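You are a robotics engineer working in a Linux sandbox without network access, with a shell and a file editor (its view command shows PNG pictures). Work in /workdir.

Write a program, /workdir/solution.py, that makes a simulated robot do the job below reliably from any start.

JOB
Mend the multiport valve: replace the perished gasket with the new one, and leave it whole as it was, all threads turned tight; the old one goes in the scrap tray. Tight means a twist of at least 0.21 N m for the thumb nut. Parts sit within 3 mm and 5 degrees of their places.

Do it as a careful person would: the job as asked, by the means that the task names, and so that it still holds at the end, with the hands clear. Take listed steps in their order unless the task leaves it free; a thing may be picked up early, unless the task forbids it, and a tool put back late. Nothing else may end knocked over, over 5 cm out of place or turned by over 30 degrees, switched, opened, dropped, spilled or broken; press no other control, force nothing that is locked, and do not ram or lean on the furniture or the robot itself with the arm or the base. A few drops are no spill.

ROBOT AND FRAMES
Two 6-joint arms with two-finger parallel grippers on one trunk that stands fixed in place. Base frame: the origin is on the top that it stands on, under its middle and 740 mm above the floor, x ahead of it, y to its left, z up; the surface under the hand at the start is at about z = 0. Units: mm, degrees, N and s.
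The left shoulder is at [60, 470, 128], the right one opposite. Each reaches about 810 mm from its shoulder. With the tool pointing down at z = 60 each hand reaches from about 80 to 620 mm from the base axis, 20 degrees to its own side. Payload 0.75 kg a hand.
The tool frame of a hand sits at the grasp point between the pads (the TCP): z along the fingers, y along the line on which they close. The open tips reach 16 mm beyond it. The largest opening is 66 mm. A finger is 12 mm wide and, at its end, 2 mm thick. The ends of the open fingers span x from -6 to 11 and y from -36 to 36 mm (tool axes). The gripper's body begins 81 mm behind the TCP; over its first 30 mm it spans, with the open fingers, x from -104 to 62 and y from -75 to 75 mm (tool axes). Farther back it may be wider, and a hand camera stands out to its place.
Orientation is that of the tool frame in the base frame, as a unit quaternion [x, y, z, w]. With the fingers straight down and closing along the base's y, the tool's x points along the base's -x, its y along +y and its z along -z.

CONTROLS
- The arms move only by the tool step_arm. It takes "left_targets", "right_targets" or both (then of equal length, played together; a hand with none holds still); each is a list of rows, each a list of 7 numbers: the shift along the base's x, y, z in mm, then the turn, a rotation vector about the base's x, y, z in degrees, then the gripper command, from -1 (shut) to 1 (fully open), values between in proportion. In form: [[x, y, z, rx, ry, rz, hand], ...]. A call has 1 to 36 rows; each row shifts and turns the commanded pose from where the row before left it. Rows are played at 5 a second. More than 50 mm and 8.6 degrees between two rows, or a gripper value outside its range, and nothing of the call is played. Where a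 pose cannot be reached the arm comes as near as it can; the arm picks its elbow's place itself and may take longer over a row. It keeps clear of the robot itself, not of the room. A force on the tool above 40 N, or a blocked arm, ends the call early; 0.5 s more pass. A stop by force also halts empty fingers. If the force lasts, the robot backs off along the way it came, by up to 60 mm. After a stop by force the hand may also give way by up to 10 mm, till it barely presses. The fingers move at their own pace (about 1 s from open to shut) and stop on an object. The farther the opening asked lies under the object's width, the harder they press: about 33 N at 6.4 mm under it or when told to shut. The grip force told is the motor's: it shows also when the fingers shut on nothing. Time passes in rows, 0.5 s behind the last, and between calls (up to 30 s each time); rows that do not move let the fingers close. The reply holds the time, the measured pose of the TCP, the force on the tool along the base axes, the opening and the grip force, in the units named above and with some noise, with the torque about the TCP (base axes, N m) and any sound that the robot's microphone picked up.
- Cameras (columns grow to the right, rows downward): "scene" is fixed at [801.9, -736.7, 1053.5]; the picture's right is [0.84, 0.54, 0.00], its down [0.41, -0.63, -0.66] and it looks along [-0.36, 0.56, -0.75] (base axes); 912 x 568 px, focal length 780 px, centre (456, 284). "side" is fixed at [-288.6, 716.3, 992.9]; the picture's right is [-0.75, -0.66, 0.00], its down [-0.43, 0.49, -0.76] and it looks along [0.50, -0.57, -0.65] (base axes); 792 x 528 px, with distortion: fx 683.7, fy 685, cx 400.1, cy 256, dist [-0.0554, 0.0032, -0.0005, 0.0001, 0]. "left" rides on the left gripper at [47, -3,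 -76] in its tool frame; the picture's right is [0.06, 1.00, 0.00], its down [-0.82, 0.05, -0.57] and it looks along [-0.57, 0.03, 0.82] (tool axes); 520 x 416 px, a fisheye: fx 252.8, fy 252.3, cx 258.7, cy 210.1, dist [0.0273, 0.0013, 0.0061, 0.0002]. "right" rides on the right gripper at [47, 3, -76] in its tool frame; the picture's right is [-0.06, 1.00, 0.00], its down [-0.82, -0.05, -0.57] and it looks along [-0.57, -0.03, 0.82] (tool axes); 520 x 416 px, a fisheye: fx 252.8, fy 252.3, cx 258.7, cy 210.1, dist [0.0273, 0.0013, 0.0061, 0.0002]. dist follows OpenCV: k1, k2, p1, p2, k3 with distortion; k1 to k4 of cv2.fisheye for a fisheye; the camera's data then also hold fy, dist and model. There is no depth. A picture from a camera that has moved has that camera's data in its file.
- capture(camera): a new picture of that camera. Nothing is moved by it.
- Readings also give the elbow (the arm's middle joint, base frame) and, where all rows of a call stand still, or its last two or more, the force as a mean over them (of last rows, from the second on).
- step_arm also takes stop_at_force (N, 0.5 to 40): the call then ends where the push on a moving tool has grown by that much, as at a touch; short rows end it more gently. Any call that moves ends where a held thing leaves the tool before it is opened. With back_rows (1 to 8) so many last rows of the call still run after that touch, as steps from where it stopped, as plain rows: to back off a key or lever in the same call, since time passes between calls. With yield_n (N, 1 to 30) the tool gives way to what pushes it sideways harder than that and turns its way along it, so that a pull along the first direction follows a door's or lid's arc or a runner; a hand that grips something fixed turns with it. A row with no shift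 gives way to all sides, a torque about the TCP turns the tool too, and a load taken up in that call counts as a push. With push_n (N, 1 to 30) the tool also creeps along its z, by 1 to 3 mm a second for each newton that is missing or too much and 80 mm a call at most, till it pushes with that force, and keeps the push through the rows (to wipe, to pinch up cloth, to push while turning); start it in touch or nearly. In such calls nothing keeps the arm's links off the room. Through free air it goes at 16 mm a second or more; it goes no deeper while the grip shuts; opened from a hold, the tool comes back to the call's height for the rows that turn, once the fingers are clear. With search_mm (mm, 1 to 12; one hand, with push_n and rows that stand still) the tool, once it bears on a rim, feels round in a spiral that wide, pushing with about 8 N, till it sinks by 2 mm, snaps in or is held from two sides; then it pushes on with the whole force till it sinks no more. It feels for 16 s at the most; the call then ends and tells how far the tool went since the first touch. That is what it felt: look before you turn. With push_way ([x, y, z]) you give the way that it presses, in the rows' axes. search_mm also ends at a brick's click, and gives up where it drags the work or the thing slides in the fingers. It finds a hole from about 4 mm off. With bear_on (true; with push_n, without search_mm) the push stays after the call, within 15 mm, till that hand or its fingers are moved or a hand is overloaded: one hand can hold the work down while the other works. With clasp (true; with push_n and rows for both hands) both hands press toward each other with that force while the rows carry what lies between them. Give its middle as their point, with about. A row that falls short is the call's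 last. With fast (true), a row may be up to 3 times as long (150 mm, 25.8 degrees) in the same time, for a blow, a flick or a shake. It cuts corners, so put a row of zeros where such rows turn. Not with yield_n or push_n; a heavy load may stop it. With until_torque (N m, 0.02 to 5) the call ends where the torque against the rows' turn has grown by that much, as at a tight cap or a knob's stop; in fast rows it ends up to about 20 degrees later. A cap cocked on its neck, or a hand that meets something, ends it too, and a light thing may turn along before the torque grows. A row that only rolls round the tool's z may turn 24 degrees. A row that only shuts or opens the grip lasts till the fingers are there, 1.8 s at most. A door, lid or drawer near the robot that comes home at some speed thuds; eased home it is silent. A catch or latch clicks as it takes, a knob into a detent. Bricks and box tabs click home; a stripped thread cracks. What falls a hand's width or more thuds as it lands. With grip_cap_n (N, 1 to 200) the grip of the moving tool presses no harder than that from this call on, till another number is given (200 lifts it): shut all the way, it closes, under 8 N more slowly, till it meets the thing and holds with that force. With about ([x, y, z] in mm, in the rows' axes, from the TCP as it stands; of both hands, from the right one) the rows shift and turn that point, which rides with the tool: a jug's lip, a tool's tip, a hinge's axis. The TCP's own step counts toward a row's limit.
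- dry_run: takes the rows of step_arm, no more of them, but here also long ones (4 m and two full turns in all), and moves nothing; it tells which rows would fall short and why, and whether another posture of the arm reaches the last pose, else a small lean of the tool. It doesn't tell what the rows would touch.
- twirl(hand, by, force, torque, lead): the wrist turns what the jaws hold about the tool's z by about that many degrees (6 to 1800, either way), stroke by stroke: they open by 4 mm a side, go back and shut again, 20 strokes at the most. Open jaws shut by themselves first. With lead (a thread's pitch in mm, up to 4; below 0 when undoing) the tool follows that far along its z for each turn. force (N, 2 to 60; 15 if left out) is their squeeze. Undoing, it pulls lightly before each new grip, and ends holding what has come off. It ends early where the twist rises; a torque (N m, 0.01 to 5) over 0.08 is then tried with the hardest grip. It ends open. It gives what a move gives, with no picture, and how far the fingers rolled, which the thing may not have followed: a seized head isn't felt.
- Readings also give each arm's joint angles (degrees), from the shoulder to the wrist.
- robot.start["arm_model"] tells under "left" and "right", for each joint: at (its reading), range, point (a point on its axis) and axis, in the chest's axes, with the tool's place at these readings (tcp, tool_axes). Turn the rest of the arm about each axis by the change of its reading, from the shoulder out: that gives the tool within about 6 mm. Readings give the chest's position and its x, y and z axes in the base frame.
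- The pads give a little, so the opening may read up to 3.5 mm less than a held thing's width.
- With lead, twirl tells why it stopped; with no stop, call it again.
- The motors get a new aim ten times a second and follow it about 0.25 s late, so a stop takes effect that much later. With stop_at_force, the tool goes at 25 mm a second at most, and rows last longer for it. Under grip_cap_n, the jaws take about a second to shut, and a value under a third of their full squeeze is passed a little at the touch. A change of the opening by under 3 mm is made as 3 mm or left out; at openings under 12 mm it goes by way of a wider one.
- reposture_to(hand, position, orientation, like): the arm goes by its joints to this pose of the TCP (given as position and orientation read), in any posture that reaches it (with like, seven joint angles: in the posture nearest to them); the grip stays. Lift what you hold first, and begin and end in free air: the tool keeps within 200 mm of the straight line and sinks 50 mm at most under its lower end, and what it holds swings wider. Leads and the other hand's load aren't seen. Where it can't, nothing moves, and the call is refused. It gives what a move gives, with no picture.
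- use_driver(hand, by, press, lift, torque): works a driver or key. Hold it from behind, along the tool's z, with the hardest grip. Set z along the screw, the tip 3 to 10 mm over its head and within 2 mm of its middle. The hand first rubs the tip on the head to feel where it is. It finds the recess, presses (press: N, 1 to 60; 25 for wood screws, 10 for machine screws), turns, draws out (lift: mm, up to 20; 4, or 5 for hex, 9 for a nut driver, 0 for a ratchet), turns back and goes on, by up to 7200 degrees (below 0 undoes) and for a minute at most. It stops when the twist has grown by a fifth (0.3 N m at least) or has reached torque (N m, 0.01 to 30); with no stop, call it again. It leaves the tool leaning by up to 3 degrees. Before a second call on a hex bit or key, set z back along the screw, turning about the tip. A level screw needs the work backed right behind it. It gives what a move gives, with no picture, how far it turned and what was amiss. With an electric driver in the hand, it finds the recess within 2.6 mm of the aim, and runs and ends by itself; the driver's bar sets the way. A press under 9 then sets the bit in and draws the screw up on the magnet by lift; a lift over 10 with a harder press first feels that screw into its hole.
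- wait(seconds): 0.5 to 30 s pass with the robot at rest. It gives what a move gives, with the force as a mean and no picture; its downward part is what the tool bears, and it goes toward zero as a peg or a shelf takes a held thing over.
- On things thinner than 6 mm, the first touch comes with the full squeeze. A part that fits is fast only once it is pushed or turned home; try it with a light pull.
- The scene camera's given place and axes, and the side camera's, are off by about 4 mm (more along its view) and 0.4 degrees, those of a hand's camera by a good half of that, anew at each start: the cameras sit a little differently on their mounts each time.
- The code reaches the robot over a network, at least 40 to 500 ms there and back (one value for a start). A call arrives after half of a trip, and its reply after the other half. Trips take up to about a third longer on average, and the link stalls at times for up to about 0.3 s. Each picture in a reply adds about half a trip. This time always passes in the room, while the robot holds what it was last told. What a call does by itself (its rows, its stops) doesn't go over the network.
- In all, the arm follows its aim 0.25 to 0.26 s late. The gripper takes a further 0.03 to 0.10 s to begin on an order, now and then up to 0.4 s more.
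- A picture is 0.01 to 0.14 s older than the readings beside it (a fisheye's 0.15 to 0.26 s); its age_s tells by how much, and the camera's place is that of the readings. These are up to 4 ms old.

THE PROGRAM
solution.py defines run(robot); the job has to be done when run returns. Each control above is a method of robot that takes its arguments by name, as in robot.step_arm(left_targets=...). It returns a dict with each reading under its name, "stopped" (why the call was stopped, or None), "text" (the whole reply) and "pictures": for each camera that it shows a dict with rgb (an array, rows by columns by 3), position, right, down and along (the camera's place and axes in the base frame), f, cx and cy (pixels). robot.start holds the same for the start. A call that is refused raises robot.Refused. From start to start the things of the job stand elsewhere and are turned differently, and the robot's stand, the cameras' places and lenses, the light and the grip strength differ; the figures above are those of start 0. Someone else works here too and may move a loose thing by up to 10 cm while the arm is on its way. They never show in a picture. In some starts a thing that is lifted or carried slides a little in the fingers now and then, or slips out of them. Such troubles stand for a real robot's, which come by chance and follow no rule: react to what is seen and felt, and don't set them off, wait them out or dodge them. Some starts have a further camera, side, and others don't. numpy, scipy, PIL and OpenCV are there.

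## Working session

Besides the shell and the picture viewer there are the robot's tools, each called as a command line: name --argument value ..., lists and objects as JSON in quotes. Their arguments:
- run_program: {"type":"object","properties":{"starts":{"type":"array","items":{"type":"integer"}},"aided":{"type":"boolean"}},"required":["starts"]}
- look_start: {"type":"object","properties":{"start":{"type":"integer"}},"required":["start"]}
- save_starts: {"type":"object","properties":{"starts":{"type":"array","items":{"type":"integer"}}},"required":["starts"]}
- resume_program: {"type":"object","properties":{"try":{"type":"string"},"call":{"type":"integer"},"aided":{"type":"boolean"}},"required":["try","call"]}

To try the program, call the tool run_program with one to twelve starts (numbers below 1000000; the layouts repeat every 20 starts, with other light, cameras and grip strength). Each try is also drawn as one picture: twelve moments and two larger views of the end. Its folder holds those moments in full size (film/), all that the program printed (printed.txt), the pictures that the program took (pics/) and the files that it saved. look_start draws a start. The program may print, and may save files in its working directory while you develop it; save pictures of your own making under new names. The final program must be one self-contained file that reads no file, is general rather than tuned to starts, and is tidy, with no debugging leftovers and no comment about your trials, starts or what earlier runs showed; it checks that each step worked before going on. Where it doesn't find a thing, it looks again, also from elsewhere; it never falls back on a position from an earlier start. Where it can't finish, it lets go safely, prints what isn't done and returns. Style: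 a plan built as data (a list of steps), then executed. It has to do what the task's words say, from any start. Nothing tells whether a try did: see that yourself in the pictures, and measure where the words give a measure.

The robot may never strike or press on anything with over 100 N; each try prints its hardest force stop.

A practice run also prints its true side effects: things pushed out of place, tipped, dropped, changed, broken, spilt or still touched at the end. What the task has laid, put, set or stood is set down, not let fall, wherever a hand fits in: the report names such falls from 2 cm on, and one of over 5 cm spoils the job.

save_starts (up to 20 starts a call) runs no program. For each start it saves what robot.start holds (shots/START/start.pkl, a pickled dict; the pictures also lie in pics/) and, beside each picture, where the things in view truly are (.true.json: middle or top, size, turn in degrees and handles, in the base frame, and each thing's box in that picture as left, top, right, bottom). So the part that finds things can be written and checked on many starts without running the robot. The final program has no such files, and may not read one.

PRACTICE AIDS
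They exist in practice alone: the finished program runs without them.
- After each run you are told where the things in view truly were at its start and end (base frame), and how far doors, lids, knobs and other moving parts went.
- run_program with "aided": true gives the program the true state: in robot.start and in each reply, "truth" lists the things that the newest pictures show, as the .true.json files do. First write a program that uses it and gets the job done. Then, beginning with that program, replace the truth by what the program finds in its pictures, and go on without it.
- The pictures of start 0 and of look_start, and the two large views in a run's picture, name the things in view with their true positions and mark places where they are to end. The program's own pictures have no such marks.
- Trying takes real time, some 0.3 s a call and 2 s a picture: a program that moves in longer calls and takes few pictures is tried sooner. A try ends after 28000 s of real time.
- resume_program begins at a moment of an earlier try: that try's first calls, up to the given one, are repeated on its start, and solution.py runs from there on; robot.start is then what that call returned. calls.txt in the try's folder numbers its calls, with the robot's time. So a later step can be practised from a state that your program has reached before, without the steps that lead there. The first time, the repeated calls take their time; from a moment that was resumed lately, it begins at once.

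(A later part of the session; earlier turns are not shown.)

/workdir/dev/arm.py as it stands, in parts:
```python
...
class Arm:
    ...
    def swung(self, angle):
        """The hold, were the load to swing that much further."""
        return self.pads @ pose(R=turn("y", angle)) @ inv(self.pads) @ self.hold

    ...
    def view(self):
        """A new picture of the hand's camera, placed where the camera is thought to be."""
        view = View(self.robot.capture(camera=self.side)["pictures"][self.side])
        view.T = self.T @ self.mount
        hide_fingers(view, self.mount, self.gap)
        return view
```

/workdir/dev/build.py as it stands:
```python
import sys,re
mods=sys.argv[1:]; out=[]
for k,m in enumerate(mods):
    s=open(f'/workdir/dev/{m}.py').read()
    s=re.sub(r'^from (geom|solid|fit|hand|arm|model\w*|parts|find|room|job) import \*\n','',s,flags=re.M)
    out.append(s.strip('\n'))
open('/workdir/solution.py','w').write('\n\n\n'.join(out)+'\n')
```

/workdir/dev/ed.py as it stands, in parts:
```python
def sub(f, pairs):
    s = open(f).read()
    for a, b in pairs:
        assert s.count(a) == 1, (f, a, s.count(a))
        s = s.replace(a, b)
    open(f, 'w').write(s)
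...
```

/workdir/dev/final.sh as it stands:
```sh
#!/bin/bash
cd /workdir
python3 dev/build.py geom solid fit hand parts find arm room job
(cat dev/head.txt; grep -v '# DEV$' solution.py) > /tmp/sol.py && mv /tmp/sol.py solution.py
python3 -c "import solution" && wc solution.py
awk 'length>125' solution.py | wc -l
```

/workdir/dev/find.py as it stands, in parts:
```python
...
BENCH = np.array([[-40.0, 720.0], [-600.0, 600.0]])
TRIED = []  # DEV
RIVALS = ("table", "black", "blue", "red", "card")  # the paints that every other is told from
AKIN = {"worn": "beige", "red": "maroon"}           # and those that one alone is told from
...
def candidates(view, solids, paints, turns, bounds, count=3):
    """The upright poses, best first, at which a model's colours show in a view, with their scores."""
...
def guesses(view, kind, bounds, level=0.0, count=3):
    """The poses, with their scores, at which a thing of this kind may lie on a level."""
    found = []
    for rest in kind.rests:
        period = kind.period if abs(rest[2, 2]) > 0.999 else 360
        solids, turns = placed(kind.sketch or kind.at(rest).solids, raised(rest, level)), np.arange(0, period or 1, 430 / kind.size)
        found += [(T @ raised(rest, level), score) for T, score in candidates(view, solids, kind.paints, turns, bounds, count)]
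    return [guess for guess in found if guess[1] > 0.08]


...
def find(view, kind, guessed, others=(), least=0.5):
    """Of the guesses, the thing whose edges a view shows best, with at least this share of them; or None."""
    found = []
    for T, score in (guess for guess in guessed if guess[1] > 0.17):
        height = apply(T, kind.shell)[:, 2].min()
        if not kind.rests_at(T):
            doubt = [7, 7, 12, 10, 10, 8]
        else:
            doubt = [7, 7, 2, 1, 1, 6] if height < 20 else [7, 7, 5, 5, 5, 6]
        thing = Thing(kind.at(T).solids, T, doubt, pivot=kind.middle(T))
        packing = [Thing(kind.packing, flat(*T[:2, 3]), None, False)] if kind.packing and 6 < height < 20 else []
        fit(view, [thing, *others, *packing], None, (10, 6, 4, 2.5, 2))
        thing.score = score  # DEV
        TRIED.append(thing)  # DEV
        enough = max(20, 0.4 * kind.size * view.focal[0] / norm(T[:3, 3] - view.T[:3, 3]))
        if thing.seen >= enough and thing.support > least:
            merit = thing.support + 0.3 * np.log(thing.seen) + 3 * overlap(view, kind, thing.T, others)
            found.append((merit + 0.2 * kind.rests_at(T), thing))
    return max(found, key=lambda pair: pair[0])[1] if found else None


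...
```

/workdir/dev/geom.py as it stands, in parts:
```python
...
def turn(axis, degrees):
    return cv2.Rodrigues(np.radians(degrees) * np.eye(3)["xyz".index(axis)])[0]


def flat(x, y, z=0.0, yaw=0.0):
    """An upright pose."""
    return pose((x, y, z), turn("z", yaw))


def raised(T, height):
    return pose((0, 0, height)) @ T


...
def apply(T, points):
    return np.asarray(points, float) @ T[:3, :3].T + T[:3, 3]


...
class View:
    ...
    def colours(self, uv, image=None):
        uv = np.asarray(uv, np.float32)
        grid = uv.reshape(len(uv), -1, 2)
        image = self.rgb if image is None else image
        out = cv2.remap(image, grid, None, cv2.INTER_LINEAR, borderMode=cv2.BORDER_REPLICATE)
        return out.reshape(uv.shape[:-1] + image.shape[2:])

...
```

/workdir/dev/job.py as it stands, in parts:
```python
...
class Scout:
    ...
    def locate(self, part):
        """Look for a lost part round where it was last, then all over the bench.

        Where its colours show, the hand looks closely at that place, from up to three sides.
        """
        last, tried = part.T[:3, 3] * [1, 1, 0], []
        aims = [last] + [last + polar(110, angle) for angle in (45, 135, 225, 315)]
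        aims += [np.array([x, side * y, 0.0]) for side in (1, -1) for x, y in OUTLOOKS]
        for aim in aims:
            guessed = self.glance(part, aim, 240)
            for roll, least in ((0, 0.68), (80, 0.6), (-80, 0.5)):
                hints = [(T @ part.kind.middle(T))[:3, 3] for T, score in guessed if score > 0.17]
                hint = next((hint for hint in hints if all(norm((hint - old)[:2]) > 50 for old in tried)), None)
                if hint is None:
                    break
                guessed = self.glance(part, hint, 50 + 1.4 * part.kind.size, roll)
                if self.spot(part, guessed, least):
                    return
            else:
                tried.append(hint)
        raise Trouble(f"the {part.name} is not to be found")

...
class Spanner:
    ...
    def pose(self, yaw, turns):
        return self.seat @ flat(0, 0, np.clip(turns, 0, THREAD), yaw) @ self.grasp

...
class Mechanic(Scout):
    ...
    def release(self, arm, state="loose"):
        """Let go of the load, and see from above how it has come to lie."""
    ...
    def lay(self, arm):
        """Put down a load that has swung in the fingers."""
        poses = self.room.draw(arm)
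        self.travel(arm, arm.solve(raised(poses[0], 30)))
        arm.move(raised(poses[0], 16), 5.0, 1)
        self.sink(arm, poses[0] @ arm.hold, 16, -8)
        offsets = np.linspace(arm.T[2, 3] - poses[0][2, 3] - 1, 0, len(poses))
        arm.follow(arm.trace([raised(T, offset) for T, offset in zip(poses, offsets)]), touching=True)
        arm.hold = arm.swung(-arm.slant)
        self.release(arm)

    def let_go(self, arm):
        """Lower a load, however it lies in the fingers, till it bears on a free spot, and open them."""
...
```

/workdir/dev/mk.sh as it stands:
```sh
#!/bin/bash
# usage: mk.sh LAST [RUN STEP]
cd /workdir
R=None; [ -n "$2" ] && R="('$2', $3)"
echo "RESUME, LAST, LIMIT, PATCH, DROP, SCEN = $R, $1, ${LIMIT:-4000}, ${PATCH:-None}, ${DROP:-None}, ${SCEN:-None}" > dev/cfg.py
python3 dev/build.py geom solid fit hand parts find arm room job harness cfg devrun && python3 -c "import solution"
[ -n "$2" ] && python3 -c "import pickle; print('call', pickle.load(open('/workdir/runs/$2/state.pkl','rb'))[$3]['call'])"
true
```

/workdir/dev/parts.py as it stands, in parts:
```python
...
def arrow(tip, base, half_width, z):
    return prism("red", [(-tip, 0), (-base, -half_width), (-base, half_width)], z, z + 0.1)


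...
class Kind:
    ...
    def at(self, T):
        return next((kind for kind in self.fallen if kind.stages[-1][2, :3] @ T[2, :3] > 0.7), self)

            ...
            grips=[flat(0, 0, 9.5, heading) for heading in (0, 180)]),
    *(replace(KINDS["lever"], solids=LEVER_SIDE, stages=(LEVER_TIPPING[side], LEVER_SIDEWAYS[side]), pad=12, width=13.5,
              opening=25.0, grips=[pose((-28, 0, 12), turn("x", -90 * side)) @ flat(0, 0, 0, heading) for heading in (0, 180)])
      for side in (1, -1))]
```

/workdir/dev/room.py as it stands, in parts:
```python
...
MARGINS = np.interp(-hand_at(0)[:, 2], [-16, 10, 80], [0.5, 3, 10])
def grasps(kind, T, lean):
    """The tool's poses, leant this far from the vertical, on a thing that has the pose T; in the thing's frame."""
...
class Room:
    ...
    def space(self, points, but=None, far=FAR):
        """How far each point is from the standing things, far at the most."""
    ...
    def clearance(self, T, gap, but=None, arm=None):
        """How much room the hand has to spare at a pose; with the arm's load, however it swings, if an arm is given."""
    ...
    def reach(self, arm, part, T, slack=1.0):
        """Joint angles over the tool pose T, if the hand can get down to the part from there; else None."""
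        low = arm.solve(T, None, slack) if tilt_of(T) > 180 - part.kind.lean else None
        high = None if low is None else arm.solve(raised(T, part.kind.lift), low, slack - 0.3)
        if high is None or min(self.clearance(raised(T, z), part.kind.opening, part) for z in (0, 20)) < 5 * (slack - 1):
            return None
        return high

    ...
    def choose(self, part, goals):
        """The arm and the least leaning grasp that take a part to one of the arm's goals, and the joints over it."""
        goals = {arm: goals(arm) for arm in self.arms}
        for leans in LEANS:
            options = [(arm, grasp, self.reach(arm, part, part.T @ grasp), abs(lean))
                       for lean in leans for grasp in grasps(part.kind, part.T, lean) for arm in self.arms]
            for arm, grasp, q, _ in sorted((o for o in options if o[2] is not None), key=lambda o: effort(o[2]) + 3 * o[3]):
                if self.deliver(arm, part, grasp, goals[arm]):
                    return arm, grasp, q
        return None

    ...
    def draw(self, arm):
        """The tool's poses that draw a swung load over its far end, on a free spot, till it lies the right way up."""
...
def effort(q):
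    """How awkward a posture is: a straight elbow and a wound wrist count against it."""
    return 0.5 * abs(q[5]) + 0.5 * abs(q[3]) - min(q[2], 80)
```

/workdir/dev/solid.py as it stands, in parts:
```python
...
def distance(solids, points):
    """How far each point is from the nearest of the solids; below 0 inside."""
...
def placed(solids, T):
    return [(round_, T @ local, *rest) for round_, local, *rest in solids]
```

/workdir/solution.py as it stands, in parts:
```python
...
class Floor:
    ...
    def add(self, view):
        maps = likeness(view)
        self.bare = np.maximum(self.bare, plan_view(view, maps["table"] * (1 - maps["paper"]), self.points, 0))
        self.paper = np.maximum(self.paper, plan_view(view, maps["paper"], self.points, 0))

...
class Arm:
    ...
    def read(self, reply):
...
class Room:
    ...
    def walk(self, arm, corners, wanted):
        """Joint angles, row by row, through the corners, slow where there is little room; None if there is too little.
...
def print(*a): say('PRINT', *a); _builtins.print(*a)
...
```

```bash
cd /workdir; dev/final.sh; awk 'length>120 {print FILENAME": "FNR": "length": "$0}' solution.py | cut -c1-175; python3 - <<'E'
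import ast,re,collections
src=open('/workdir/solution.py').read(); t=ast.parse(src)
names=collections.Counter(re.findall(r'[A-Za-z_]\w*',src))
defs=set()
for n in ast.walk(t):
    if isinstance(n,(ast.FunctionDef,ast.ClassDef)): defs.add(n.name)
    if isinstance(n,ast.Name) and isinstance(n.ctx,ast.Store): defs.add(n.id)
    if isinstance(n,ast.Attribute) and isinstance(n.ctx,ast.Store): defs.add(n.attr)
    if isinstance(n,ast.arg): defs.add(n.arg)
print([d for d in defs if names[d]<2])
for f in ast.walk(t):
    if isinstance(f,ast.FunctionDef):
        st={n.id for n in ast.walk(f) if isinstance(n,ast.Name) and isinstance(n.ctx,ast.Store)}|{a.arg for a in f.args.args}
        ld={n.id for n in ast.walk(f) if isinstance(n,ast.Name) and isinstance(n.ctx,ast.Load)}
        u=st-ld-{'_','self'}
        if u: print(f.name,u)
E
```

```text
 1974 12777 98445 solution.py
3
solution.py: 469: 122:         score += np.clip(view.colours(uv + 2 * normal, light) - view.colours(uv - 2 * normal, light), -0.05, 0.15).mean(1)
solution.py: 528: 121: ROTOR = [tube("white", 50.2, 0, 7.8), arrow(45, 21.5, 10.9, 7.8), arrow(5.6, -3.9, 4.2, 66), tube("white", 8.9, 7.8, 66)]
solution.py: 628: 127:               opening=25.0, grips=[pose((-28, 0, 12), turn("x", -90 * side)) @ flat(0, 0, 0, heading) for heading in (0, 180)])
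solution.py: 725: 132:         solids, turns = placed(kind.sketch or kind.at(rest).solids, raised(rest, level)), np.arange(0, period or 1, 430 / kind.size)
solution.py: 726: 127:         found += [(T @ raised(rest, level), score) for T, score in candidates(view, solids, kind.paints, turns, bounds, count)]
solution.py: 776: 122:     """Of the pixels round a thing that show its paints or should, the share that does both. Blurred rims count little."""
solution.py: 1083: 124:         """Pull up on what the fingers are shut on, by steps, till it resists with this force; tell whether it came away."""
solution.py: 1142: 123:         if (up[2] > 0.9 or abs(up[1]) < 0.45) and rise < 9 and (distance(kind.solids, apply(grasp, hand)) > MARGINS).all():
solution.py: 1194: 121:         if high is None or min(self.clearance(raised(T, z), part.kind.opening, part) for z in (0, 20)) < 5 * (slack - 1):
solution.py: 1199: 121:         """Of groups of goals for a part, the best in the first group that this grasp reaches, and the joints over it."""
solution.py: 1213: 124:             for arm, grasp, q, _ in sorted((o for o in options if o[2] is not None), key=lambda o: effort(o[2]) + 3 * o[3]):
solution.py: 1233: 122:         cramped = (self.space(places + [0, 0, 180], part, 140.0) < 135) | (spare < (30 if part.state == "seated" else 12))
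solution.py: 1733: 122:         """Line the load up over a height at which it enters something, and lower it in; if it bears, feel for the way."""
['run']
find {'score'}
```

```bash
cd /workdir/dev; python3 - <<'E'
from ed import *
sub('hand.py',[("""        score += np.clip(view.colours(uv + 2 * normal, light) - view.colours(uv - 2 * normal, light), -0.05, 0.15).mean(1)
""","""        step = view.colours(uv + 2 * normal, light) - view.colours(uv - 2 * normal, light)
        score += np.clip(step, -0.05, 0.15).mean(1)
""")])
sub('parts.py',[("""arrow(45, 21.5, 10.9, 7.8), arrow(5.6, -3.9, 4.2, 66), tube""","""arrow(45, 21.5, 10.9, 7.8), arrow(5.6, -3.9, 4.2, 66),
         tube"""),
("""pad=12, width=13.5,
              opening=25.0, grips=[pose((-28, 0, 12), turn("x", -90 * side)) @ flat(0, 0, 0, heading) for heading in (0, 180)])
""","""
              grips=[pose((-28, 0, 12), turn("x", -90 * side) @ turn("z", heading)) for heading in (0, 180)],
              pad=12, width=13.5, opening=25.0)
"""),("LEVER_SIDEWAYS[side]), \n","LEVER_SIDEWAYS[side]),\n")])
sub('find.py',[("""        period = kind.period if abs(rest[2, 2]) > 0.999 else 360
        solids, turns = placed(kind.sketch or kind.at(rest).solids, raised(rest, level)), np.arange(0, period or 1, 430 / kind.size)
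        found += [(T @ raised(rest, level), score) for T, score in candidates(view, solids, kind.paints, turns, bounds, count)]
""","""        period, lying = kind.period if abs(rest[2, 2]) > 0.999 else 360, raised(rest, level)
        solids, turns = placed(kind.sketch or kind.at(rest).solids, lying), np.arange(0, period or 1, 430 / kind.size)
        found += [(T @ lying, score) for T, score in candidates(view, solids, kind.paints, turns, bounds, count)]
"""),("the share that does both. Blurred rims count little.","the share that does both; rims count little."),
("    for T, score in (guess for guess in guessed if guess[1] > 0.17):\n","    for T in (T for T, score in guessed if score > HINT):\n"),
("        thing.score = score  # DEV\n","        thing.score = next(score for G, score in guessed if G is T)  # DEV\n"),
("TRIED = []  # DEV\n","HINT = 0.17  # the least score of a guess that is worth following up\nTRIED = []  # DEV\n")])
sub('arm.py',[("Pull up on what the fingers are shut on, by steps, till it resists with this force; tell whether it came away.","Pull up on what is gripped, by steps, till it resists with this force; tell whether it came away.")])
sub('room.py',[("""        if (up[2] > 0.9 or abs(up[1]) < 0.45) and rise < 9 and (distance(kind.solids, apply(grasp, hand)) > MARGINS).all():
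""","""        if abs(up[1]) < 0.45 and rise < 9 and (distance(kind.solids, apply(grasp, hand)) > MARGINS).all():
"""),
("""        if high is None or min(self.clearance(raised(T, z), part.kind.opening, part) for z in (0, 20)) < 5 * (slack - 1):
            return None
        return high
""","""        rooms = (self.clearance(raised(T, z), part.kind.opening, part) for z in (0, 20))
        return None if high is None or min(rooms) < 5 * (slack - 1) else high
"""),
("Of groups of goals for a part, the best in the first group that this grasp reaches, and the joints over it.","The best goal in the first group of goals that this grasp reaches, and the joints over it."),
("""            options = [(arm, grasp, self.reach(arm, part, part.T @ grasp), abs(lean))
                       for lean in leans for grasp in grasps(part.kind, part.T, lean) for arm in self.arms]
            for arm, grasp, q, _ in sorted((o for o in options if o[2] is not None), key=lambda o: effort(o[2]) + 3 * o[3]):
""","""            options = [(effort(q) + 3 * abs(lean), arm, grasp, q)
                       for lean in leans for grasp in grasps(part.kind, part.T, lean) for arm in self.arms
                       if (q := self.reach(arm, part, part.T @ grasp)) is not None]
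            for _, arm, grasp, q in sorted(options, key=lambda option: option[0]):
"""),
("""        cramped = (self.space(places + [0, 0, 180], part, 140.0) < 135) | (spare < (30 if part.state == "seated" else 12))
        cost[cramped | (np.abs(places[:, 1]) + radius > 580)] = np.inf
""","""        cost[spare < (30 if part.state == "seated" else 12)] = np.inf
        cost[(self.space(places + [0, 0, 180], part, 140.0) < 135) | (np.abs(places[:, 1]) + radius > 580)] = np.inf
""")])
sub('job.py',[("Line the load up over a height at which it enters something, and lower it in; if it bears, feel for the way.","Line the load up over a height at which it enters something, and lower it; if it bears, feel for the way."),
("for T, score in guessed if score > 0.17]","for T, score in guessed if score > HINT]"),
('''        """Put down a load that has swung in the fingers."""
        poses = self.room.draw(arm)
''','''        """Put down a load that hangs askew, the right way up; how it lies then has to be found anew."""
        part, poses = arm.load, self.room.draw(arm)
'''),
("""        arm.hold = arm.swung(-arm.slant)
        self.release(arm)
""","""        arm.hold = arm.swung(-arm.slant)
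        self.release(arm)
        part.state = "lost"
""")])
E
grep -n -A4 "LEVER_SIDE, stages" parts.py; python3 --version; cd ..; dev/final.sh; cd dev; for f in job find room parts arm; do cp $f.py ${f}_v7.py; done; (OMP_NUM_THREADS=1 timeout 500 python3 t49.py | tail -4 | cut -c1-600); cd ..; dev/mk.sh 99
```

```text
140:    *(replace(KINDS["lever"], solids=LEVER_SIDE, stages=(LEVER_TIPPING[side], LEVER_SIDEWAYS[side]),
141-              grips=[pose((-28, 0, 12), turn("x", -90 * side) @ turn("z", heading)) for heading in (0, 180)],
142-              pad=12, width=13.5, opening=25.0)
143-      for side in (1, -1))]
Python 3.13.15
 1979 12795 98587 solution.py
0
0: sc 302/0.81 s0.58 e3,0 si 269/0.77 s0.47 e7,-0 | 1: sc 193/0.75 s0.46 e9,-0 si 316/0.83 s0.53 e4,0 | 2: sc 402/0.76 s0.57 e8,0 si 172/0.72 s0.53 e7,-0 | 3: sc 532/0.84 s0.57 e3,-0 si 374/0.87 s0.59 e4,-0 | 4: sc 409/0.81 s0.62 e1,-0 si 269/0.80 s0.54 e5,0 | 5: sc 314/0.86 s0.55 e7,-0 si 203/0.82 s0.54 e11,-0 | 6: sc 371/0.84 s0.53 e12,-0 si 200/0.82 s0.49 e4,-0 | 7: sc 222/0.69 s0.47 e9,-0 si 363/0.89 s0.61 e5,-0 | 8: sc 413/0.80 s0.47 e13,0 si 220/0.80 s0.47 e11,-0 | 9: sc 340/0.82 s0.54 e13,-0 si 361/0.80 s0.48 e2,-0 | 10: sc 373/0.80 s0.50 e4,0 si 200/0.82 s0.52 e3,0 | 11: sc 289/0.70 s0
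```

run_program --starts '[112,113,114,115,116,117,118,119,120,121,122,123]' --aided true

```text
start 112: the program ran to its end; ended at 1962 s after 658 calls; force stops 0; side effects: none; picture: runs/046_start112/film.png
truly, at the start (base frame, mm): new gasket middle [218.0, 253.0, 16.0], turned -75.0 degrees; valve cover middle [208.0, 0.0, 100.0], turned -90.0 degrees; thumb nut middle [274.0, 0.0, 104.0], turned -90.0 degrees; thumb nut middle [155.0, 76.0, 104.0], turned -90.0 degrees; thumb nut middle [154.0, -76.0, 104.0], turned -90.0 degrees; selector lever middle [164.0, 0.0, 139.0], turned -90.0 degrees; valve scrap top [198.0, -307.0, 4.0], turned -113.0 degrees; packing card middle [218.0, 253.0, 6.0], turned -85.0 degrees; leaflet middle [538.0, 10.0, 133.0], turned -77.0 degrees; scrap tray middle [198.0, -307.0, 16.0], turned -113.0 degrees
truly, at the end (base frame, mm): new gasket middle [190.0, 0.0, 73.0], turned -90.0 degrees; valve rotor middle [190.0, 1.0, 110.0], turned -89.0 degrees; valve cover middle [208.0, 1.0, 100.0], turned -90.0 degrees; thumb nut middle [274.0, 0.0, 104.0], turned -166.0 degrees; thumb nut middle [155.0, 76.0, 104.0], turned 114.0 degrees; thumb nut middle [154.0, -76.0, 104.0], turned -94.0 degrees; selector lever middle [165.0, 0.0, 139.0], turned -89.0 degrees; perished gasket middle [199.0, -306.0, 8.0], turned -121.0 degrees; valve scrap top [199.0, -306.0, 4.0], turned -113.0 degrees; scrap tray middle [199.0, -306.0, 16.0], turned -113.0 degrees; packing card middle [218.0, 253.0, 6.0], turned -85.0 degrees
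reached the end #658 t=1962 real 1057

start 113: the program ran to its end; ended at 1719 s after 625 calls; force stops 0; side effects: none; picture: runs/046_start113/film.png
truly, at the start (base frame, mm): new gasket middle [260.0, 120.0, 16.0], turned -61.0 degrees; valve cover middle [258.0, -50.0, 100.0], turned -90.0 degrees; thumb nut middle [324.0, -50.0, 104.0], turned -90.0 degrees; thumb nut middle [205.0, 26.0, 104.0], turned -90.0 degrees; thumb nut middle [204.0, -126.0, 104.0], turned -90.0 degrees; selector lever middle [214.0, -50.0, 139.0], turned -90.0 degrees; valve scrap top [276.0, -277.0, 4.0], turned -128.0 degrees; packing card middle [260.0, 120.0, 6.0], turned -71.0 degrees; scrap tray middle [276.0, -277.0, 16.0], turned -128.0 degrees; leaflet middle [568.0, 47.0, 133.0], turned -91.0 degrees
truly, at the end (base frame, mm): new gasket middle [239.0, -50.0, 73.0], turned -90.0 degrees; valve rotor middle [240.0, -51.0, 110.0], turned -90.0 degrees; valve cover middle [259.0, -51.0, 100.0], turned -90.0 degrees; thumb nut middle [324.0, -50.0, 104.0], turned -128.0 degrees; thumb nut middle [205.0, 26.0, 104.0], turned -144.0 degrees; thumb nut middle [204.0, -126.0, 104.0], turned -97.0 degrees; selector lever middle [214.0, -51.0, 139.0], turned -90.0 degrees; perished gasket middle [276.0, -278.0, 8.0], turned -120.0 degrees; valve scrap top [276.0, -277.0, 4.0], turned -128.0 degrees; scrap tray middle [276.0, -277.0, 16.0], turned -128.0 degrees
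reached the end #625 t=1719 real 958

start 114: the program ran to its end; ended at 1492 s after 548 calls; force stops 0; side effects: none; picture: runs/046_start114/film.png
truly, at the start (base frame, mm): new gasket middle [203.0, 236.0, 16.0], turned -105.0 degrees; valve cover middle [258.0, -50.0, 100.0], turned -90.0 degrees; thumb nut middle [324.0, -50.0, 104.0], turned -90.0 degrees; thumb nut middle [205.0, 26.0, 104.0], turned -90.0 degrees; thumb nut middle [204.0, -126.0, 104.0], turned -90.0 degrees; selector lever middle [214.0, -50.0, 139.0], turned -90.0 degrees; valve scrap top [251.0, -262.0, 4.0], turned -77.0 degrees; scrap tray middle [251.0, -262.0, 16.0], turned -77.0 degrees; leaflet middle [536.0, 39.0, 133.0], turned -98.0 degrees; packing card middle [203.0, 236.0, 6.0], turned -115.0 degrees
truly, at the end (base frame, mm): new gasket middle [239.0, -50.0, 73.0], turned -90.0 degrees; valve rotor middle [240.0, -50.0, 110.0], turned -90.0 degrees; valve cover middle [258.0, -50.0, 100.0], turned -90.0 degrees; thumb nut middle [324.0, -50.0, 104.0], turned -98.0 degrees; thumb nut middle [315.0, 3.0, 16.0], turned -95.0 degrees; thumb nut middle [377.0, -363.0, 23.0], turned -175.0 degrees; selector lever middle [463.0, -327.0, 9.0], turned -90.0 degrees; perished gasket middle [250.0, -260.0, 8.0], turned -121.0 degrees; valve scrap top [252.0, -260.0, 4.0], turned -77.0 degrees; scrap tray middle [252.0, -260.0, 16.0], turned -77.0 degrees; packing card middle [203.0, 236.0, 6.0], turned -115.0 degrees
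fit_in rotor: stopped in row 7 (right hand): the held thing left the tool; the commanded pose is now the measured one
screw nut 2: the fingers have lost nut 2
screw nut 2: nut 2 is not on its stud
screw nut 2: no grasp takes the nut 2 to its place
screw nut 2: no grasp takes the nut 2 to its place
screw nut 2: no grasp takes the nut 2 to its place
screw nut 2: no grasp takes the nut 2 to its place
screw nut 2: no grasp takes the nut 2 to its place
Not done from step 17

start 115: the program ran to its end; ended at 1917 s after 643 calls; force stops 0; side effects: none; picture: runs/046_start115/film.png
truly, at the start (base frame, mm): new gasket middle [228.0, 228.0, 16.0], turned -78.0 degrees; valve cover middle [208.0, -50.0, 100.0], turned -90.0 degrees; thumb nut middle [274.0, -50.0, 104.0], turned -90.0 degrees; thumb nut middle [155.0, 26.0, 104.0], turned -90.0 degrees; thumb nut middle [154.0, -126.0, 104.0], turned -90.0 degrees; selector lever middle [164.0, -50.0, 139.0], turned -90.0 degrees; valve scrap top [259.0, -288.0, 4.0], turned -101.0 degrees; scrap tray middle [259.0, -288.0, 16.0], turned -101.0 degrees; leaflet middle [542.0, 12.0, 133.0], turned -78.0 degrees; packing card middle [228.0, 228.0, 6.0], turned -88.0 degrees
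truly, at the end (base frame, mm): new gasket middle [190.0, -49.0, 73.0], turned -90.0 degrees; valve rotor middle [190.0, -51.0, 110.0], turned -90.0 degrees; valve cover middle [209.0, -50.0, 100.0], turned -90.0 degrees; thumb nut middle [274.0, -50.0, 104.0], turned -125.0 degrees; thumb nut middle [155.0, 26.0, 104.0], turned 85.0 degrees; thumb nut middle [154.0, -126.0, 104.0], turned -161.0 degrees; selector lever middle [165.0, -51.0, 139.0], turned -90.0 degrees; perished gasket middle [260.0, -290.0, 8.0], turned -120.0 degrees; valve scrap top [260.0, -288.0, 4.0], turned -101.0 degrees; scrap tray middle [260.0, -288.0, 16.0], turned -101.0 degrees; packing card middle [229.0, 228.0, 6.0], turned -88.0 degrees
reached the end #643 t=1917 real 1042

start 116: the program ran to its end; ended at 1807 s after 672 calls; force stops 0; side effects: none; picture: runs/046_start116/film.png
truly, at the start (base frame, mm): new gasket middle [389.0, 191.0, 16.0], turned -75.0 degrees; valve cover middle [258.0, -50.0, 100.0], turned -90.0 degrees; thumb nut middle [324.0, -50.0, 104.0], turned -90.0 degrees; thumb nut middle [205.0, 26.0, 104.0], turned -90.0 degrees; thumb nut middle [205.0, -126.0, 104.0], turned -90.0 degrees; selector lever middle [214.0, -50.0, 139.0], turned -90.0 degrees; valve scrap top [243.0, -305.0, 4.0], turned -102.0 degrees; packing card middle [389.0, 191.0, 6.0], turned -85.0 degrees; scrap tray middle [243.0, -305.0, 16.0], turned -102.0 degrees; leaflet middle [596.0, -26.0, 133.0], turned -94.0 degrees
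truly, at the end (base frame, mm): new gasket middle [241.0, -50.0, 73.0], turned -90.0 degrees; valve rotor middle [240.0, -50.0, 110.0], turned -90.0 degrees; valve cover middle [259.0, -49.0, 100.0], turned -90.0 degrees; thumb nut middle [324.0, -50.0, 104.0], turned -83.0 degrees; thumb nut middle [205.0, 26.0, 104.0], turned -36.0 degrees; thumb nut middle [205.0, -126.0, 104.0], turned -125.0 degrees; selector lever middle [215.0, -50.0, 139.0], turned -90.0 degrees; perished gasket middle [243.0, -305.0, 8.0], turned -117.0 degrees; valve scrap top [244.0, -305.0, 4.0], turned -102.0 degrees; scrap tray middle [244.0, -305.0, 16.0], turned -102.0 degrees; packing card middle [389.0, 192.0, 6.0], turned -85.0 degrees
scrap old gasket: stopped in row 4 (right hand): the held thing left the tool; the commanded pose is now the measured one
fit_in new gasket: the new gasket does not sit in its place
reached the end #672 t=1807 real 1010

start 117: the program ran to its end; ended at 1762 s after 626 calls; force stops 0; side effects: none; picture: runs/046_start117/film.png
truly, at the start (base frame, mm): new gasket middle [300.0, 174.0, 16.0], turned -72.0 degrees; valve cover middle [208.0, 0.0, 100.0], turned -90.0 degrees; thumb nut middle [274.0, 0.0, 104.0], turned -90.0 degrees; thumb nut middle [155.0, 76.0, 104.0], turned -90.0 degrees; thumb nut middle [154.0, -76.0, 104.0], turned -90.0 degrees; selector lever middle [164.0, 0.0, 139.0], turned -90.0 degrees; valve scrap top [237.0, -224.0, 4.0], turned -100.0 degrees; packing card middle [300.0, 174.0, 6.0], turned -82.0 degrees; leaflet middle [542.0, 66.0, 133.0], turned -92.0 degrees; scrap tray middle [237.0, -224.0, 16.0], turned -100.0 degrees
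truly, at the end (base frame, mm): new gasket middle [190.0, 1.0, 73.0], turned -90.0 degrees; valve cover middle [208.0, -1.0, 100.0], turned -90.0 degrees; thumb nut middle [274.0, 0.0, 104.0], turned -144.0 degrees; thumb nut middle [155.0, 76.0, 104.0], turned 163.0 degrees; thumb nut middle [154.0, -76.0, 104.0], turned -67.0 degrees; selector lever middle [164.0, 0.0, 139.0], turned -91.0 degrees; perished gasket middle [238.0, -226.0, 8.0], turned -135.0 degrees; valve scrap top [238.0, -223.0, 4.0], turned -100.0 degrees; scrap tray middle [238.0, -223.0, 16.0], turned -100.0 degrees; packing card middle [300.0, 174.0, 6.0], turned -82.0 degrees
reached the end #626 t=1762 real 1001

start 118: the program ran to its end; ended at 1749 s after 633 calls; force stops 0; side effects: none; picture: runs/046_start118/film.png
truly, at the start (base frame, mm): new gasket middle [249.0, 257.0, 16.0], turned -44.0 degrees; valve cover middle [308.0, 0.0, 100.0], turned -90.0 degrees; thumb nut middle [374.0, 0.0, 104.0], turned -90.0 degrees; thumb nut middle [255.0, 76.0, 104.0], turned -90.0 degrees; thumb nut middle [254.0, -76.0, 104.0], turned -90.0 degrees; selector lever middle [264.0, 0.0, 139.0], turned -90.0 degrees; valve scrap top [303.0, -222.0, 4.0], turned -70.0 degrees; scrap tray middle [303.0, -222.0, 16.0], turned -70.0 degrees; packing card middle [249.0, 257.0, 6.0], turned -54.0 degrees; leaflet middle [629.0, 18.0, 133.0], turned -92.0 degrees
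truly, at the end (base frame, mm): new gasket middle [290.0, 0.0, 73.0], turned -18.0 degrees; valve cover middle [309.0, -1.0, 100.0], turned -90.0 degrees; thumb nut middle [374.0, 0.0, 104.0], turned -138.0 degrees; thumb nut middle [255.0, 76.0, 104.0], turned -142.0 degrees; thumb nut middle [254.0, -76.0, 104.0], turned -150.0 degrees; selector lever middle [265.0, 0.0, 139.0], turned -90.0 degrees; perished gasket middle [303.0, -222.0, 8.0], turned -75.0 degrees; valve scrap top [304.0, -220.0, 4.0], turned -70.0 degrees; packing card middle [250.0, 257.0, 6.0], turned -54.0 degrees; scrap tray middle [304.0, -220.0, 16.0], turned -70.0 degrees
reached the end #633 t=1749 real 973

start 119: the program ran to its end; ended at 1818 s after 646 calls; force stops 0; side effects: none; picture: runs/046_start119/film.png
truly, at the start (base frame, mm): new gasket middle [395.0, 296.0, 16.0], turned -80.0 degrees; valve cover middle [258.0, 50.0, 100.0], turned -90.0 degrees; thumb nut middle [324.0, 50.0, 104.0], turned -90.0 degrees; thumb nut middle [205.0, 126.0, 104.0], turned -90.0 degrees; thumb nut middle [204.0, -26.0, 104.0], turned -90.0 degrees; selector lever middle [215.0, 50.0, 139.0], turned -90.0 degrees; valve scrap top [297.0, -265.0, 4.0], turned -86.0 degrees; packing card middle [395.0, 296.0, 6.0], turned -90.0 degrees; scrap tray middle [297.0, -265.0, 16.0], turned -86.0 degrees; leaflet middle [585.0, -35.0, 133.0], turned -94.0 degrees
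truly, at the end (base frame, mm): new gasket middle [241.0, 50.0, 73.0], turned -90.0 degrees; valve cover middle [257.0, 50.0, 100.0], turned -90.0 degrees; thumb nut middle [324.0, 50.0, 104.0], turned -154.0 degrees; thumb nut middle [205.0, 126.0, 104.0], turned -131.0 degrees; thumb nut middle [204.0, -26.0, 104.0], turned -143.0 degrees; selector lever middle [214.0, 50.0, 139.0], turned -90.0 degrees; perished gasket middle [296.0, -266.0, 8.0], turned -90.0 degrees; valve scrap top [298.0, -264.0, 4.0], turned -86.0 degrees; scrap tray middle [298.0, -264.0, 16.0], turned -86.0 degrees; packing card middle [395.0, 296.0, 6.0], turned -90.0 degrees
reached the end #646 t=1818 real 988

start 120: the program ran to its end; ended at 2031 s after 678 calls; force stops 0; side effects: none; picture: runs/046_start120/film.png
truly, at the start (base frame, mm): new gasket middle [360.0, 193.0, 16.0], turned -106.0 degrees; valve cover middle [308.0, 0.0, 100.0], turned -90.0 degrees; thumb nut middle [374.0, 0.0, 104.0], turned -90.0 degrees; thumb nut middle [255.0, 76.0, 104.0], turned -90.0 degrees; thumb nut middle [254.0, -76.0, 104.0], turned -90.0 degrees; selector lever middle [264.0, 0.0, 139.0], turned -90.0 degrees; valve scrap top [392.0, -216.0, 4.0], turned -117.0 degrees; packing card middle [360.0, 193.0, 6.0], turned -116.0 degrees; scrap tray middle [392.0, -216.0, 16.0], turned -117.0 degrees; leaflet middle [622.0, 90.0, 133.0], turned -93.0 degrees
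truly, at the end (base frame, mm): new gasket middle [291.0, -1.0, 73.0], turned -90.0 degrees; valve cover middle [308.0, 0.0, 100.0], turned -90.0 degrees; thumb nut middle [374.0, 0.0, 104.0], turned 70.0 degrees; thumb nut middle [255.0, 76.0, 104.0], turned -179.0 degrees; thumb nut middle [254.0, -76.0, 104.0], turned -136.0 degrees; selector lever middle [264.0, 1.0, 139.0], turned -91.0 degrees; perished gasket middle [392.0, -216.0, 8.0], turned -89.0 degrees; valve scrap top [394.0, -215.0, 4.0], turned -117.0 degrees; scrap tray middle [394.0, -215.0, 16.0], turned -117.0 degrees; packing card middle [360.0, 193.0, 6.0], turned -116.0 degrees
park lever: the lever has swung in the fingers
reached the end #678 t=2031 real 1096

start 121: the program ran to its end; ended at 2048 s after 768 calls; force stops 1, the hardest at 47 N; side effects: none; picture: runs/046_start121/film.png
truly, at the start (base frame, mm): new gasket middle [211.0, 283.0, 16.0], turned -119.0 degrees; valve cover middle [158.0, 50.0, 100.0], turned -90.0 degrees; thumb nut middle [224.0, 50.0, 104.0], turned -90.0 degrees; thumb nut middle [105.0, 126.0, 104.0], turned -90.0 degrees; thumb nut middle [105.0, -26.0, 104.0], turned -90.0 degrees; selector lever middle [114.0, 50.0, 139.0], turned -90.0 degrees; valve scrap top [129.0, -236.0, 4.0], turned -128.0 degrees; packing card middle [211.0, 283.0, 6.0], turned -129.0 degrees; leaflet middle [465.0, 65.0, 133.0], turned -96.0 degrees; scrap tray middle [129.0, -236.0, 16.0], turned -128.0 degrees
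truly, at the end (base frame, mm): new gasket middle [140.0, 49.0, 73.0], turned -90.0 degrees; valve cover middle [158.0, 51.0, 100.0], turned -90.0 degrees; thumb nut middle [224.0, 50.0, 104.0], turned -162.0 degrees; thumb nut middle [104.0, 126.0, 104.0], turned 136.0 degrees; thumb nut middle [104.0, -26.0, 104.0], turned 78.0 degrees; selector lever middle [114.0, 50.0, 139.0], turned -90.0 degrees; perished gasket middle [129.0, -238.0, 8.0], turned -15.0 degrees; valve scrap top [129.0, -236.0, 4.0], turned -128.0 degrees; packing card middle [211.0, 283.0, 6.0], turned -129.0 degrees; scrap tray middle [129.0, -236.0, 16.0], turned -128.0 degrees
unscrew nut 2: stopped in row 3 (left hand): the force on the tool passed its limit at 47 N (the readings are from after the stop); the commanded pose is now the measured one
reached the end #768 t=2048 real 1131

start 122: the program ran to its end; ended at 2048 s after 693 calls; force stops 0; side effects: none; picture: runs/046_start122/film.png
truly, at the start (base frame, mm): new gasket middle [142.0, 255.0, 16.0], turned -100.0 degrees; valve cover middle [158.0, 0.0, 100.0], turned -90.0 degrees; thumb nut middle [224.0, 0.0, 104.0], turned -90.0 degrees; thumb nut middle [105.0, 76.0, 104.0], turned -90.0 degrees; thumb nut middle [104.0, -76.0, 104.0], turned -90.0 degrees; selector lever middle [114.0, 0.0, 139.0], turned -90.0 degrees; valve scrap top [131.0, -189.0, 4.0], turned -88.0 degrees; leaflet middle [496.0, -25.0, 133.0], turned -87.0 degrees; packing card middle [142.0, 255.0, 6.0], turned -110.0 degrees; scrap tray middle [131.0, -189.0, 16.0], turned -88.0 degrees
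truly, at the end (base frame, mm): new gasket middle [139.0, -1.0, 73.0], turned -90.0 degrees; valve cover middle [158.0, -1.0, 100.0], turned -90.0 degrees; thumb nut middle [224.0, 0.0, 104.0], turned 44.0 degrees; thumb nut middle [105.0, 76.0, 104.0], turned -160.0 degrees; thumb nut middle [104.0, -76.0, 104.0], turned -98.0 degrees; selector lever middle [114.0, -1.0, 139.0], turned -89.0 degrees; perished gasket middle [132.0, -191.0, 8.0], turned -15.0 degrees; valve scrap top [131.0, -189.0, 4.0], turned -88.0 degrees; packing card middle [142.0, 254.0, 6.0], turned -111.0 degrees; scrap tray middle [131.0, -189.0, 16.0], turned -88.0 degrees
reached the end #693 t=2048 real 1087

start 123: the program ran to its end; ended at 1781 s after 657 calls; force stops 0; side effects: none; picture: runs/046_start123/film.png
truly, at the start (base frame, mm): new gasket middle [348.0, 163.0, 16.0], turned -47.0 degrees; valve cover middle [258.0, 0.0, 100.0], turned -90.0 degrees; thumb nut middle [324.0, 0.0, 104.0], turned -90.0 degrees; thumb nut middle [205.0, 76.0, 104.0], turned -90.0 degrees; thumb nut middle [204.0, -76.0, 104.0], turned -90.0 degrees; selector lever middle [214.0, 0.0, 139.0], turned -90.0 degrees; valve scrap top [236.0, -319.0, 4.0], turned -56.0 degrees; packing card middle [348.0, 163.0, 6.0], turned -57.0 degrees; scrap tray middle [236.0, -319.0, 16.0], turned -56.0 degrees; leaflet middle [596.0, -19.0, 133.0], turned -83.0 degrees
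truly, at the end (base frame, mm): new gasket middle [239.0, 1.0, 73.0], turned -18.0 degrees; valve rotor middle [240.0, 0.0, 110.0], turned -87.0 degrees; valve cover middle [258.0, -3.0, 100.0], turned -102.0 degrees; thumb nut middle [324.0, 0.0, 104.0], turned -105.0 degrees; thumb nut middle [205.0, 76.0, 104.0], turned -135.0 degrees; thumb nut middle [204.0, -76.0, 104.0], turned -111.0 degrees; selector lever middle [214.0, 0.0, 139.0], turned -88.0 degrees; perished gasket middle [235.0, -319.0, 8.0], turned -91.0 degrees; valve scrap top [236.0, -318.0, 4.0], turned -56.0 degrees; scrap tray middle [236.0, -318.0, 16.0], turned -56.0 degrees; packing card middle [348.0, 163.0, 6.0], turned -57.0 degrees
fit_in rotor: stopped in row 8 (right hand): the held thing left the tool; the commanded pose is now the measured one
reached the end #657 t=1781 real 1023
```

```bash
cd /workdir; sed -n '/==== step 13/,/==== step 15/p' runs/046_start123/say.txt | cut -c1-190 | head -70
```

```text
==== step 13 fit_in ('cover',) #356 t=962 real 645 cpu 82
#358 t=968 look right arm [0. 0. 0. 0. 0. 0.] lever:27/0.98 cover:175/0.80
       cover moved [ 0.   0.3  0.3 -0.1  0.1 -0. ] at [ 517.2 -396.9    0.9] y-45 t0.3 true [518, -415, 25] y-46 t0 err [11.9  5.4  0.9]
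#363 t=978 took cover right T [ 520.2 -396.    51.2] head 15 lean 0 q [ 9. 24. 92.  0. 62. -6.] gap 39.20
pull 6 [-0.6 -0.   4.3] -6.20
#366 t=984 look right arm [0. 0. 0. 0. 0. 0.] lever:27/0.98 cover:202/0.85
       cover moved [-0.3 -0.5  0.   0.4 -0.3  0.2] at [ 515.  -397.7   84.7] y-46 t0.4 true [516, -416, 108] y-46 t0 err [11.6  5.7  1.8]
#368 t=989 look right arm [0. 0. 0. 0. 0. 0.] lever:41/0.88 cover:209/0.83 rotor:10/1.00 nut 2:3/1.00 body:30/0.99
       cover moved [ 0.1  0.1 -5.1 -0.2  0.1 -0.9] at [248.1   4.8 156.2] y-0 t0.4 true [257, 0, 181] y-6 t0 err [9.2 4.7 0.1]
#370 t=993 look right arm [0. 0. 0. 0. 0. 0.] lever:9/1.00 cover:204/0.79 rotor:3/0.75 body:50/0.99
       cover moved [ 0.   0.   0.  -0.1 -0.  -0.2] at [249.9   3.6 117.9] y1 t0.2 true [259, -1, 143] y-5 t0 err [ 8.8  4.8 -0.1]
#375 t=1001    sink 42.4 [-1.4 -3.  38.3] F [0.4, 0.7, 4.3]
#376 t=1002    sink 40.2 [ 0.8 -0.7 38.8] F [2.3, 6.1, -2.0]
#377 t=1003    sink 38.1 [-0.3 -0.5 34.5] F [4.5, 12.5, -0.2]
#378 t=1004    sink 36.0 [ 0.1  0.7 37.3] F [-0.6, -0.3, -3.3]
#380 t=1007 look right arm [ 0. -0. -0. -0.  0. -0.] cover:207/0.88 rotor:17/0.52 body:72/0.95
       cover moved [ 0.  -0.   0.  -0.1 -0.  -0.2] at [248.3   2.1  94.8] y0 t0.4 true [258, -3, 119] y-5 t0 err [8.4 5.2 0.8]
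#385 t=1015    sink 18.4 [ 0.7 -0.9 18.5] F [3.6, 9.2, 2.6]
#386 t=1016    sink 16.2 [ 0.8 -0.4 18.2] F [3.2, 8.1, 11.1]
#387 t=1018    sink 14.1 [ 0.9 -0.5 18.3] F [1.3, -0.9, 9.0]
  #389 t=1036.0 step_arm ['the right tool went since the first touch: [-0.5, -4.0, -1.3]'] 
  #390 t=1037.4 step_arm ["stopped in row 3 (right hand): the force on the tool changed by as much as was asked; the commanded pose now lies on the row's line, as far along as the tool got"]
#393 t=1041 look right arm [0. 0. 0. 0. 0. 0.] cover:212/0.84 rotor:17/0.59 body:59/0.97
       cover moved [-0.7 -2.2  1.2 -2.2  0.9  0.4] at [248.    0.6  96.2] y1 t2.5 true [258, -4, 121] y-9 t2 err [ 8.4  5.9 -0.1]
#397 t=1047    sink 18.4 [ 0.5  0.4 17.6] F [0.3, 4.2, 2.3]
#398 t=1049    sink 16.2 [ 0.6  0.8 17.9] F [0.2, -0.6, -0.4]
#399 t=1050    sink 14.1 [-0.2  1.  14.2] F [2.1, 4.7, 5.8]
#400 t=1051    sink 12.0 [ 0.2  0.7 11.5] F [2.0, 4.6, 2.1]
#402 t=1054    sink 3.0 [-0.8 -1.5  1.4] F [-0.8, -3.0, -2.5]
#403 t=1055    sink 1.0 [-0.1 -0.4  2.9] F [-3.4, -11.2, -4.2]
#404 t=1056    sink -1.0 [0.2 0.3 0.3] F [1.3, 4.7, 6.1]
#405 t=1058    sink -3.0 [0.5 0.6 0.1] F [-0.1, 1.7, 7.0]
#406 t=1059    sink -5.0 [0.5 0.6 0.1] F [1.3, 4.9, 11.1]
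#407 t=1059 look right arm [-0.2  0.  -0.  -0.  -0.  -0. ] cover:169/0.85 rotor:56/0.71 body:103/0.85
       cover moved [-0.4 -0.3 -0.  -0.2  0.1 -0.4] at [248.7   3.2  75. ] y0 t0.2 true [258, -3, 100] y-12 t0 err [8.6 6.2 0.1]
held misfit cover 0.37 0.01 0.38 -0.20
#411 t=1065 look right arm [ 0.2 -0.   0.1 -0.   0.  -0. ] cover:150/0.82 rotor:52/0.89 body:134/0.88
       cover moved [ 0.1  0.  -0.1 -0.1  0.2 -2.6] at [248.8   3.4  75.1] y-2 t0.2 true [258, -3, 100] y-12 t0 err [8.7 5.5 0.1]
misfit cover 0.54 0.10 0.26 -2.77 False
==== step 14 fit_in ('nut 1',) #411 t=1065 real 719 cpu 86
#414 t=1076 look left arm [ 0.  -0.1 -0.   0.   0.  -0. ] cover:59/0.72 nut 1:57/0.89 nut 2:72/0.90 body:142/0.82
       nut 1 moved [ 0.3  0.4 -0.3  0.  -0.3 -0.3] at [225.9 216.2  -0.1] y-45 t0.9 true [219, 214, 23] y-9 t0 err [ 6.5  2.5 -0.1]
#421 t=1087 took nut 1 left T [225.2 215.5  44. ] head -61 lean 1 q [ 57.   0. 127.   2.  53.  -5.] gap 27.50
pull 6 [ 0.5 -1.4  7.9] -5.70
#424 t=1091 look left arm [ 0.1 -0.   0.   0.   0.  -0. ] cover:54/0.73 nut 1:54/0.76 nut 2:78/0.87 body:125/0.80
       nut 1 moved [-0.8  0.3 -0.5  0.6  1.7 -0.1] at [228.6 213.7  41.8] y-46 t0.4 true [222, 211, 66] y-10 t1 err [ 6.3  2.7 -1.2]
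#426 t=1096 look left arm [-0.5 -0.4 -0.1  0.1 -0.  -0. ] lever:30/1.00 cover:143/0.65 rotor:46/0.85 nut 1:54/0.80 nut 3:39/0.98 body:119/0.72
       nut 1 moved [ 0.6 -0.5  0.2 -0.  -0.5 -0.3] at [332.9   3.6 126.8] y-44 t0.1 true [324, -1, 150] y-8 t1 err [ 8.8  4.6 -0.2]
#428 t=1099 look left arm [-0.1  0.1 -0.  -0.  -0.  -0. ] lever:33/0.99 cover:114/0.54 rotor:53/0.81 nut 1:55/0.80 nut 3:37/0.96 body:87/0.69
       nut 1 moved [-0.1  0.   0.1 -0.   0.3 -0.1] at [332.1   3.   93.9] y-45 t0.7 true [324, -1, 117] y-8 t1 err [ 8.3  3.8 -0.1]
#433 t=1107    sink 6.4 [1.  0.7 5.8] F [9.4, -15.3, 2.6]
#434 t=1108    sink 4.2 [0.5 0.5 2.6] F [5.8, -8.6, 2.2]
#435 t=1110    sink 2.1 [0.  0.3 5.1] F [-6.4, 11.8, -4.0]
#436 t=1111    sink 0.0 [ 0.   0.6 -0.3] F [2.5, -5.4, 7.9]
#437 t=1112    sink -1.9 [ 0.1  0.4 -0.1] F [4.4, -7.4, 11.5]
#438 t=1114    sink -3.4 [ 0.2  0.2 -0.1] F [2.5, -7.2, 11.8]
#439 t=1114 look left arm [ 0.1 -0.1 -0.   0.   0.  -0. ] lever:34/1.00 cover:115/0.59 rotor:49/0.76 nut 1:62/0.84 nut 3:29/0.87 body:76/0.63
       nut 1 moved [-0.6  0.1  0.   0.2  0.9 -0.4] at [332.4   4.4  86.9] y-45 t0.6 true [324, 0, 110] y-8 t0 err [ 8.5  4.2 -0.1]
held misfit nut 1 0.79 -0.13 0.63 0.00
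#443 t=1119 look left arm [-0.1  0.1 -0.  -0.  -0.  -0. ] lever:42/1.00 cover:137/0.69 rotor:46/0.84 nut 1:65/0.87 nut 3:38/0.95 body:111/0.77
       nut 1 moved [-0.1 -0.3  0.2 -0.1  0.1 -0. ] at [331.9   4.3  87.2] y-45 t0.7 true [324, 0, 110] y-8 t0 err [8.1 4.2 0.2]
misfit nut 1 0.94 0.19 0.67 0.00 False
==== step 15 screw ('nut 1',) #443 t=1119 real 745 cpu 90
```

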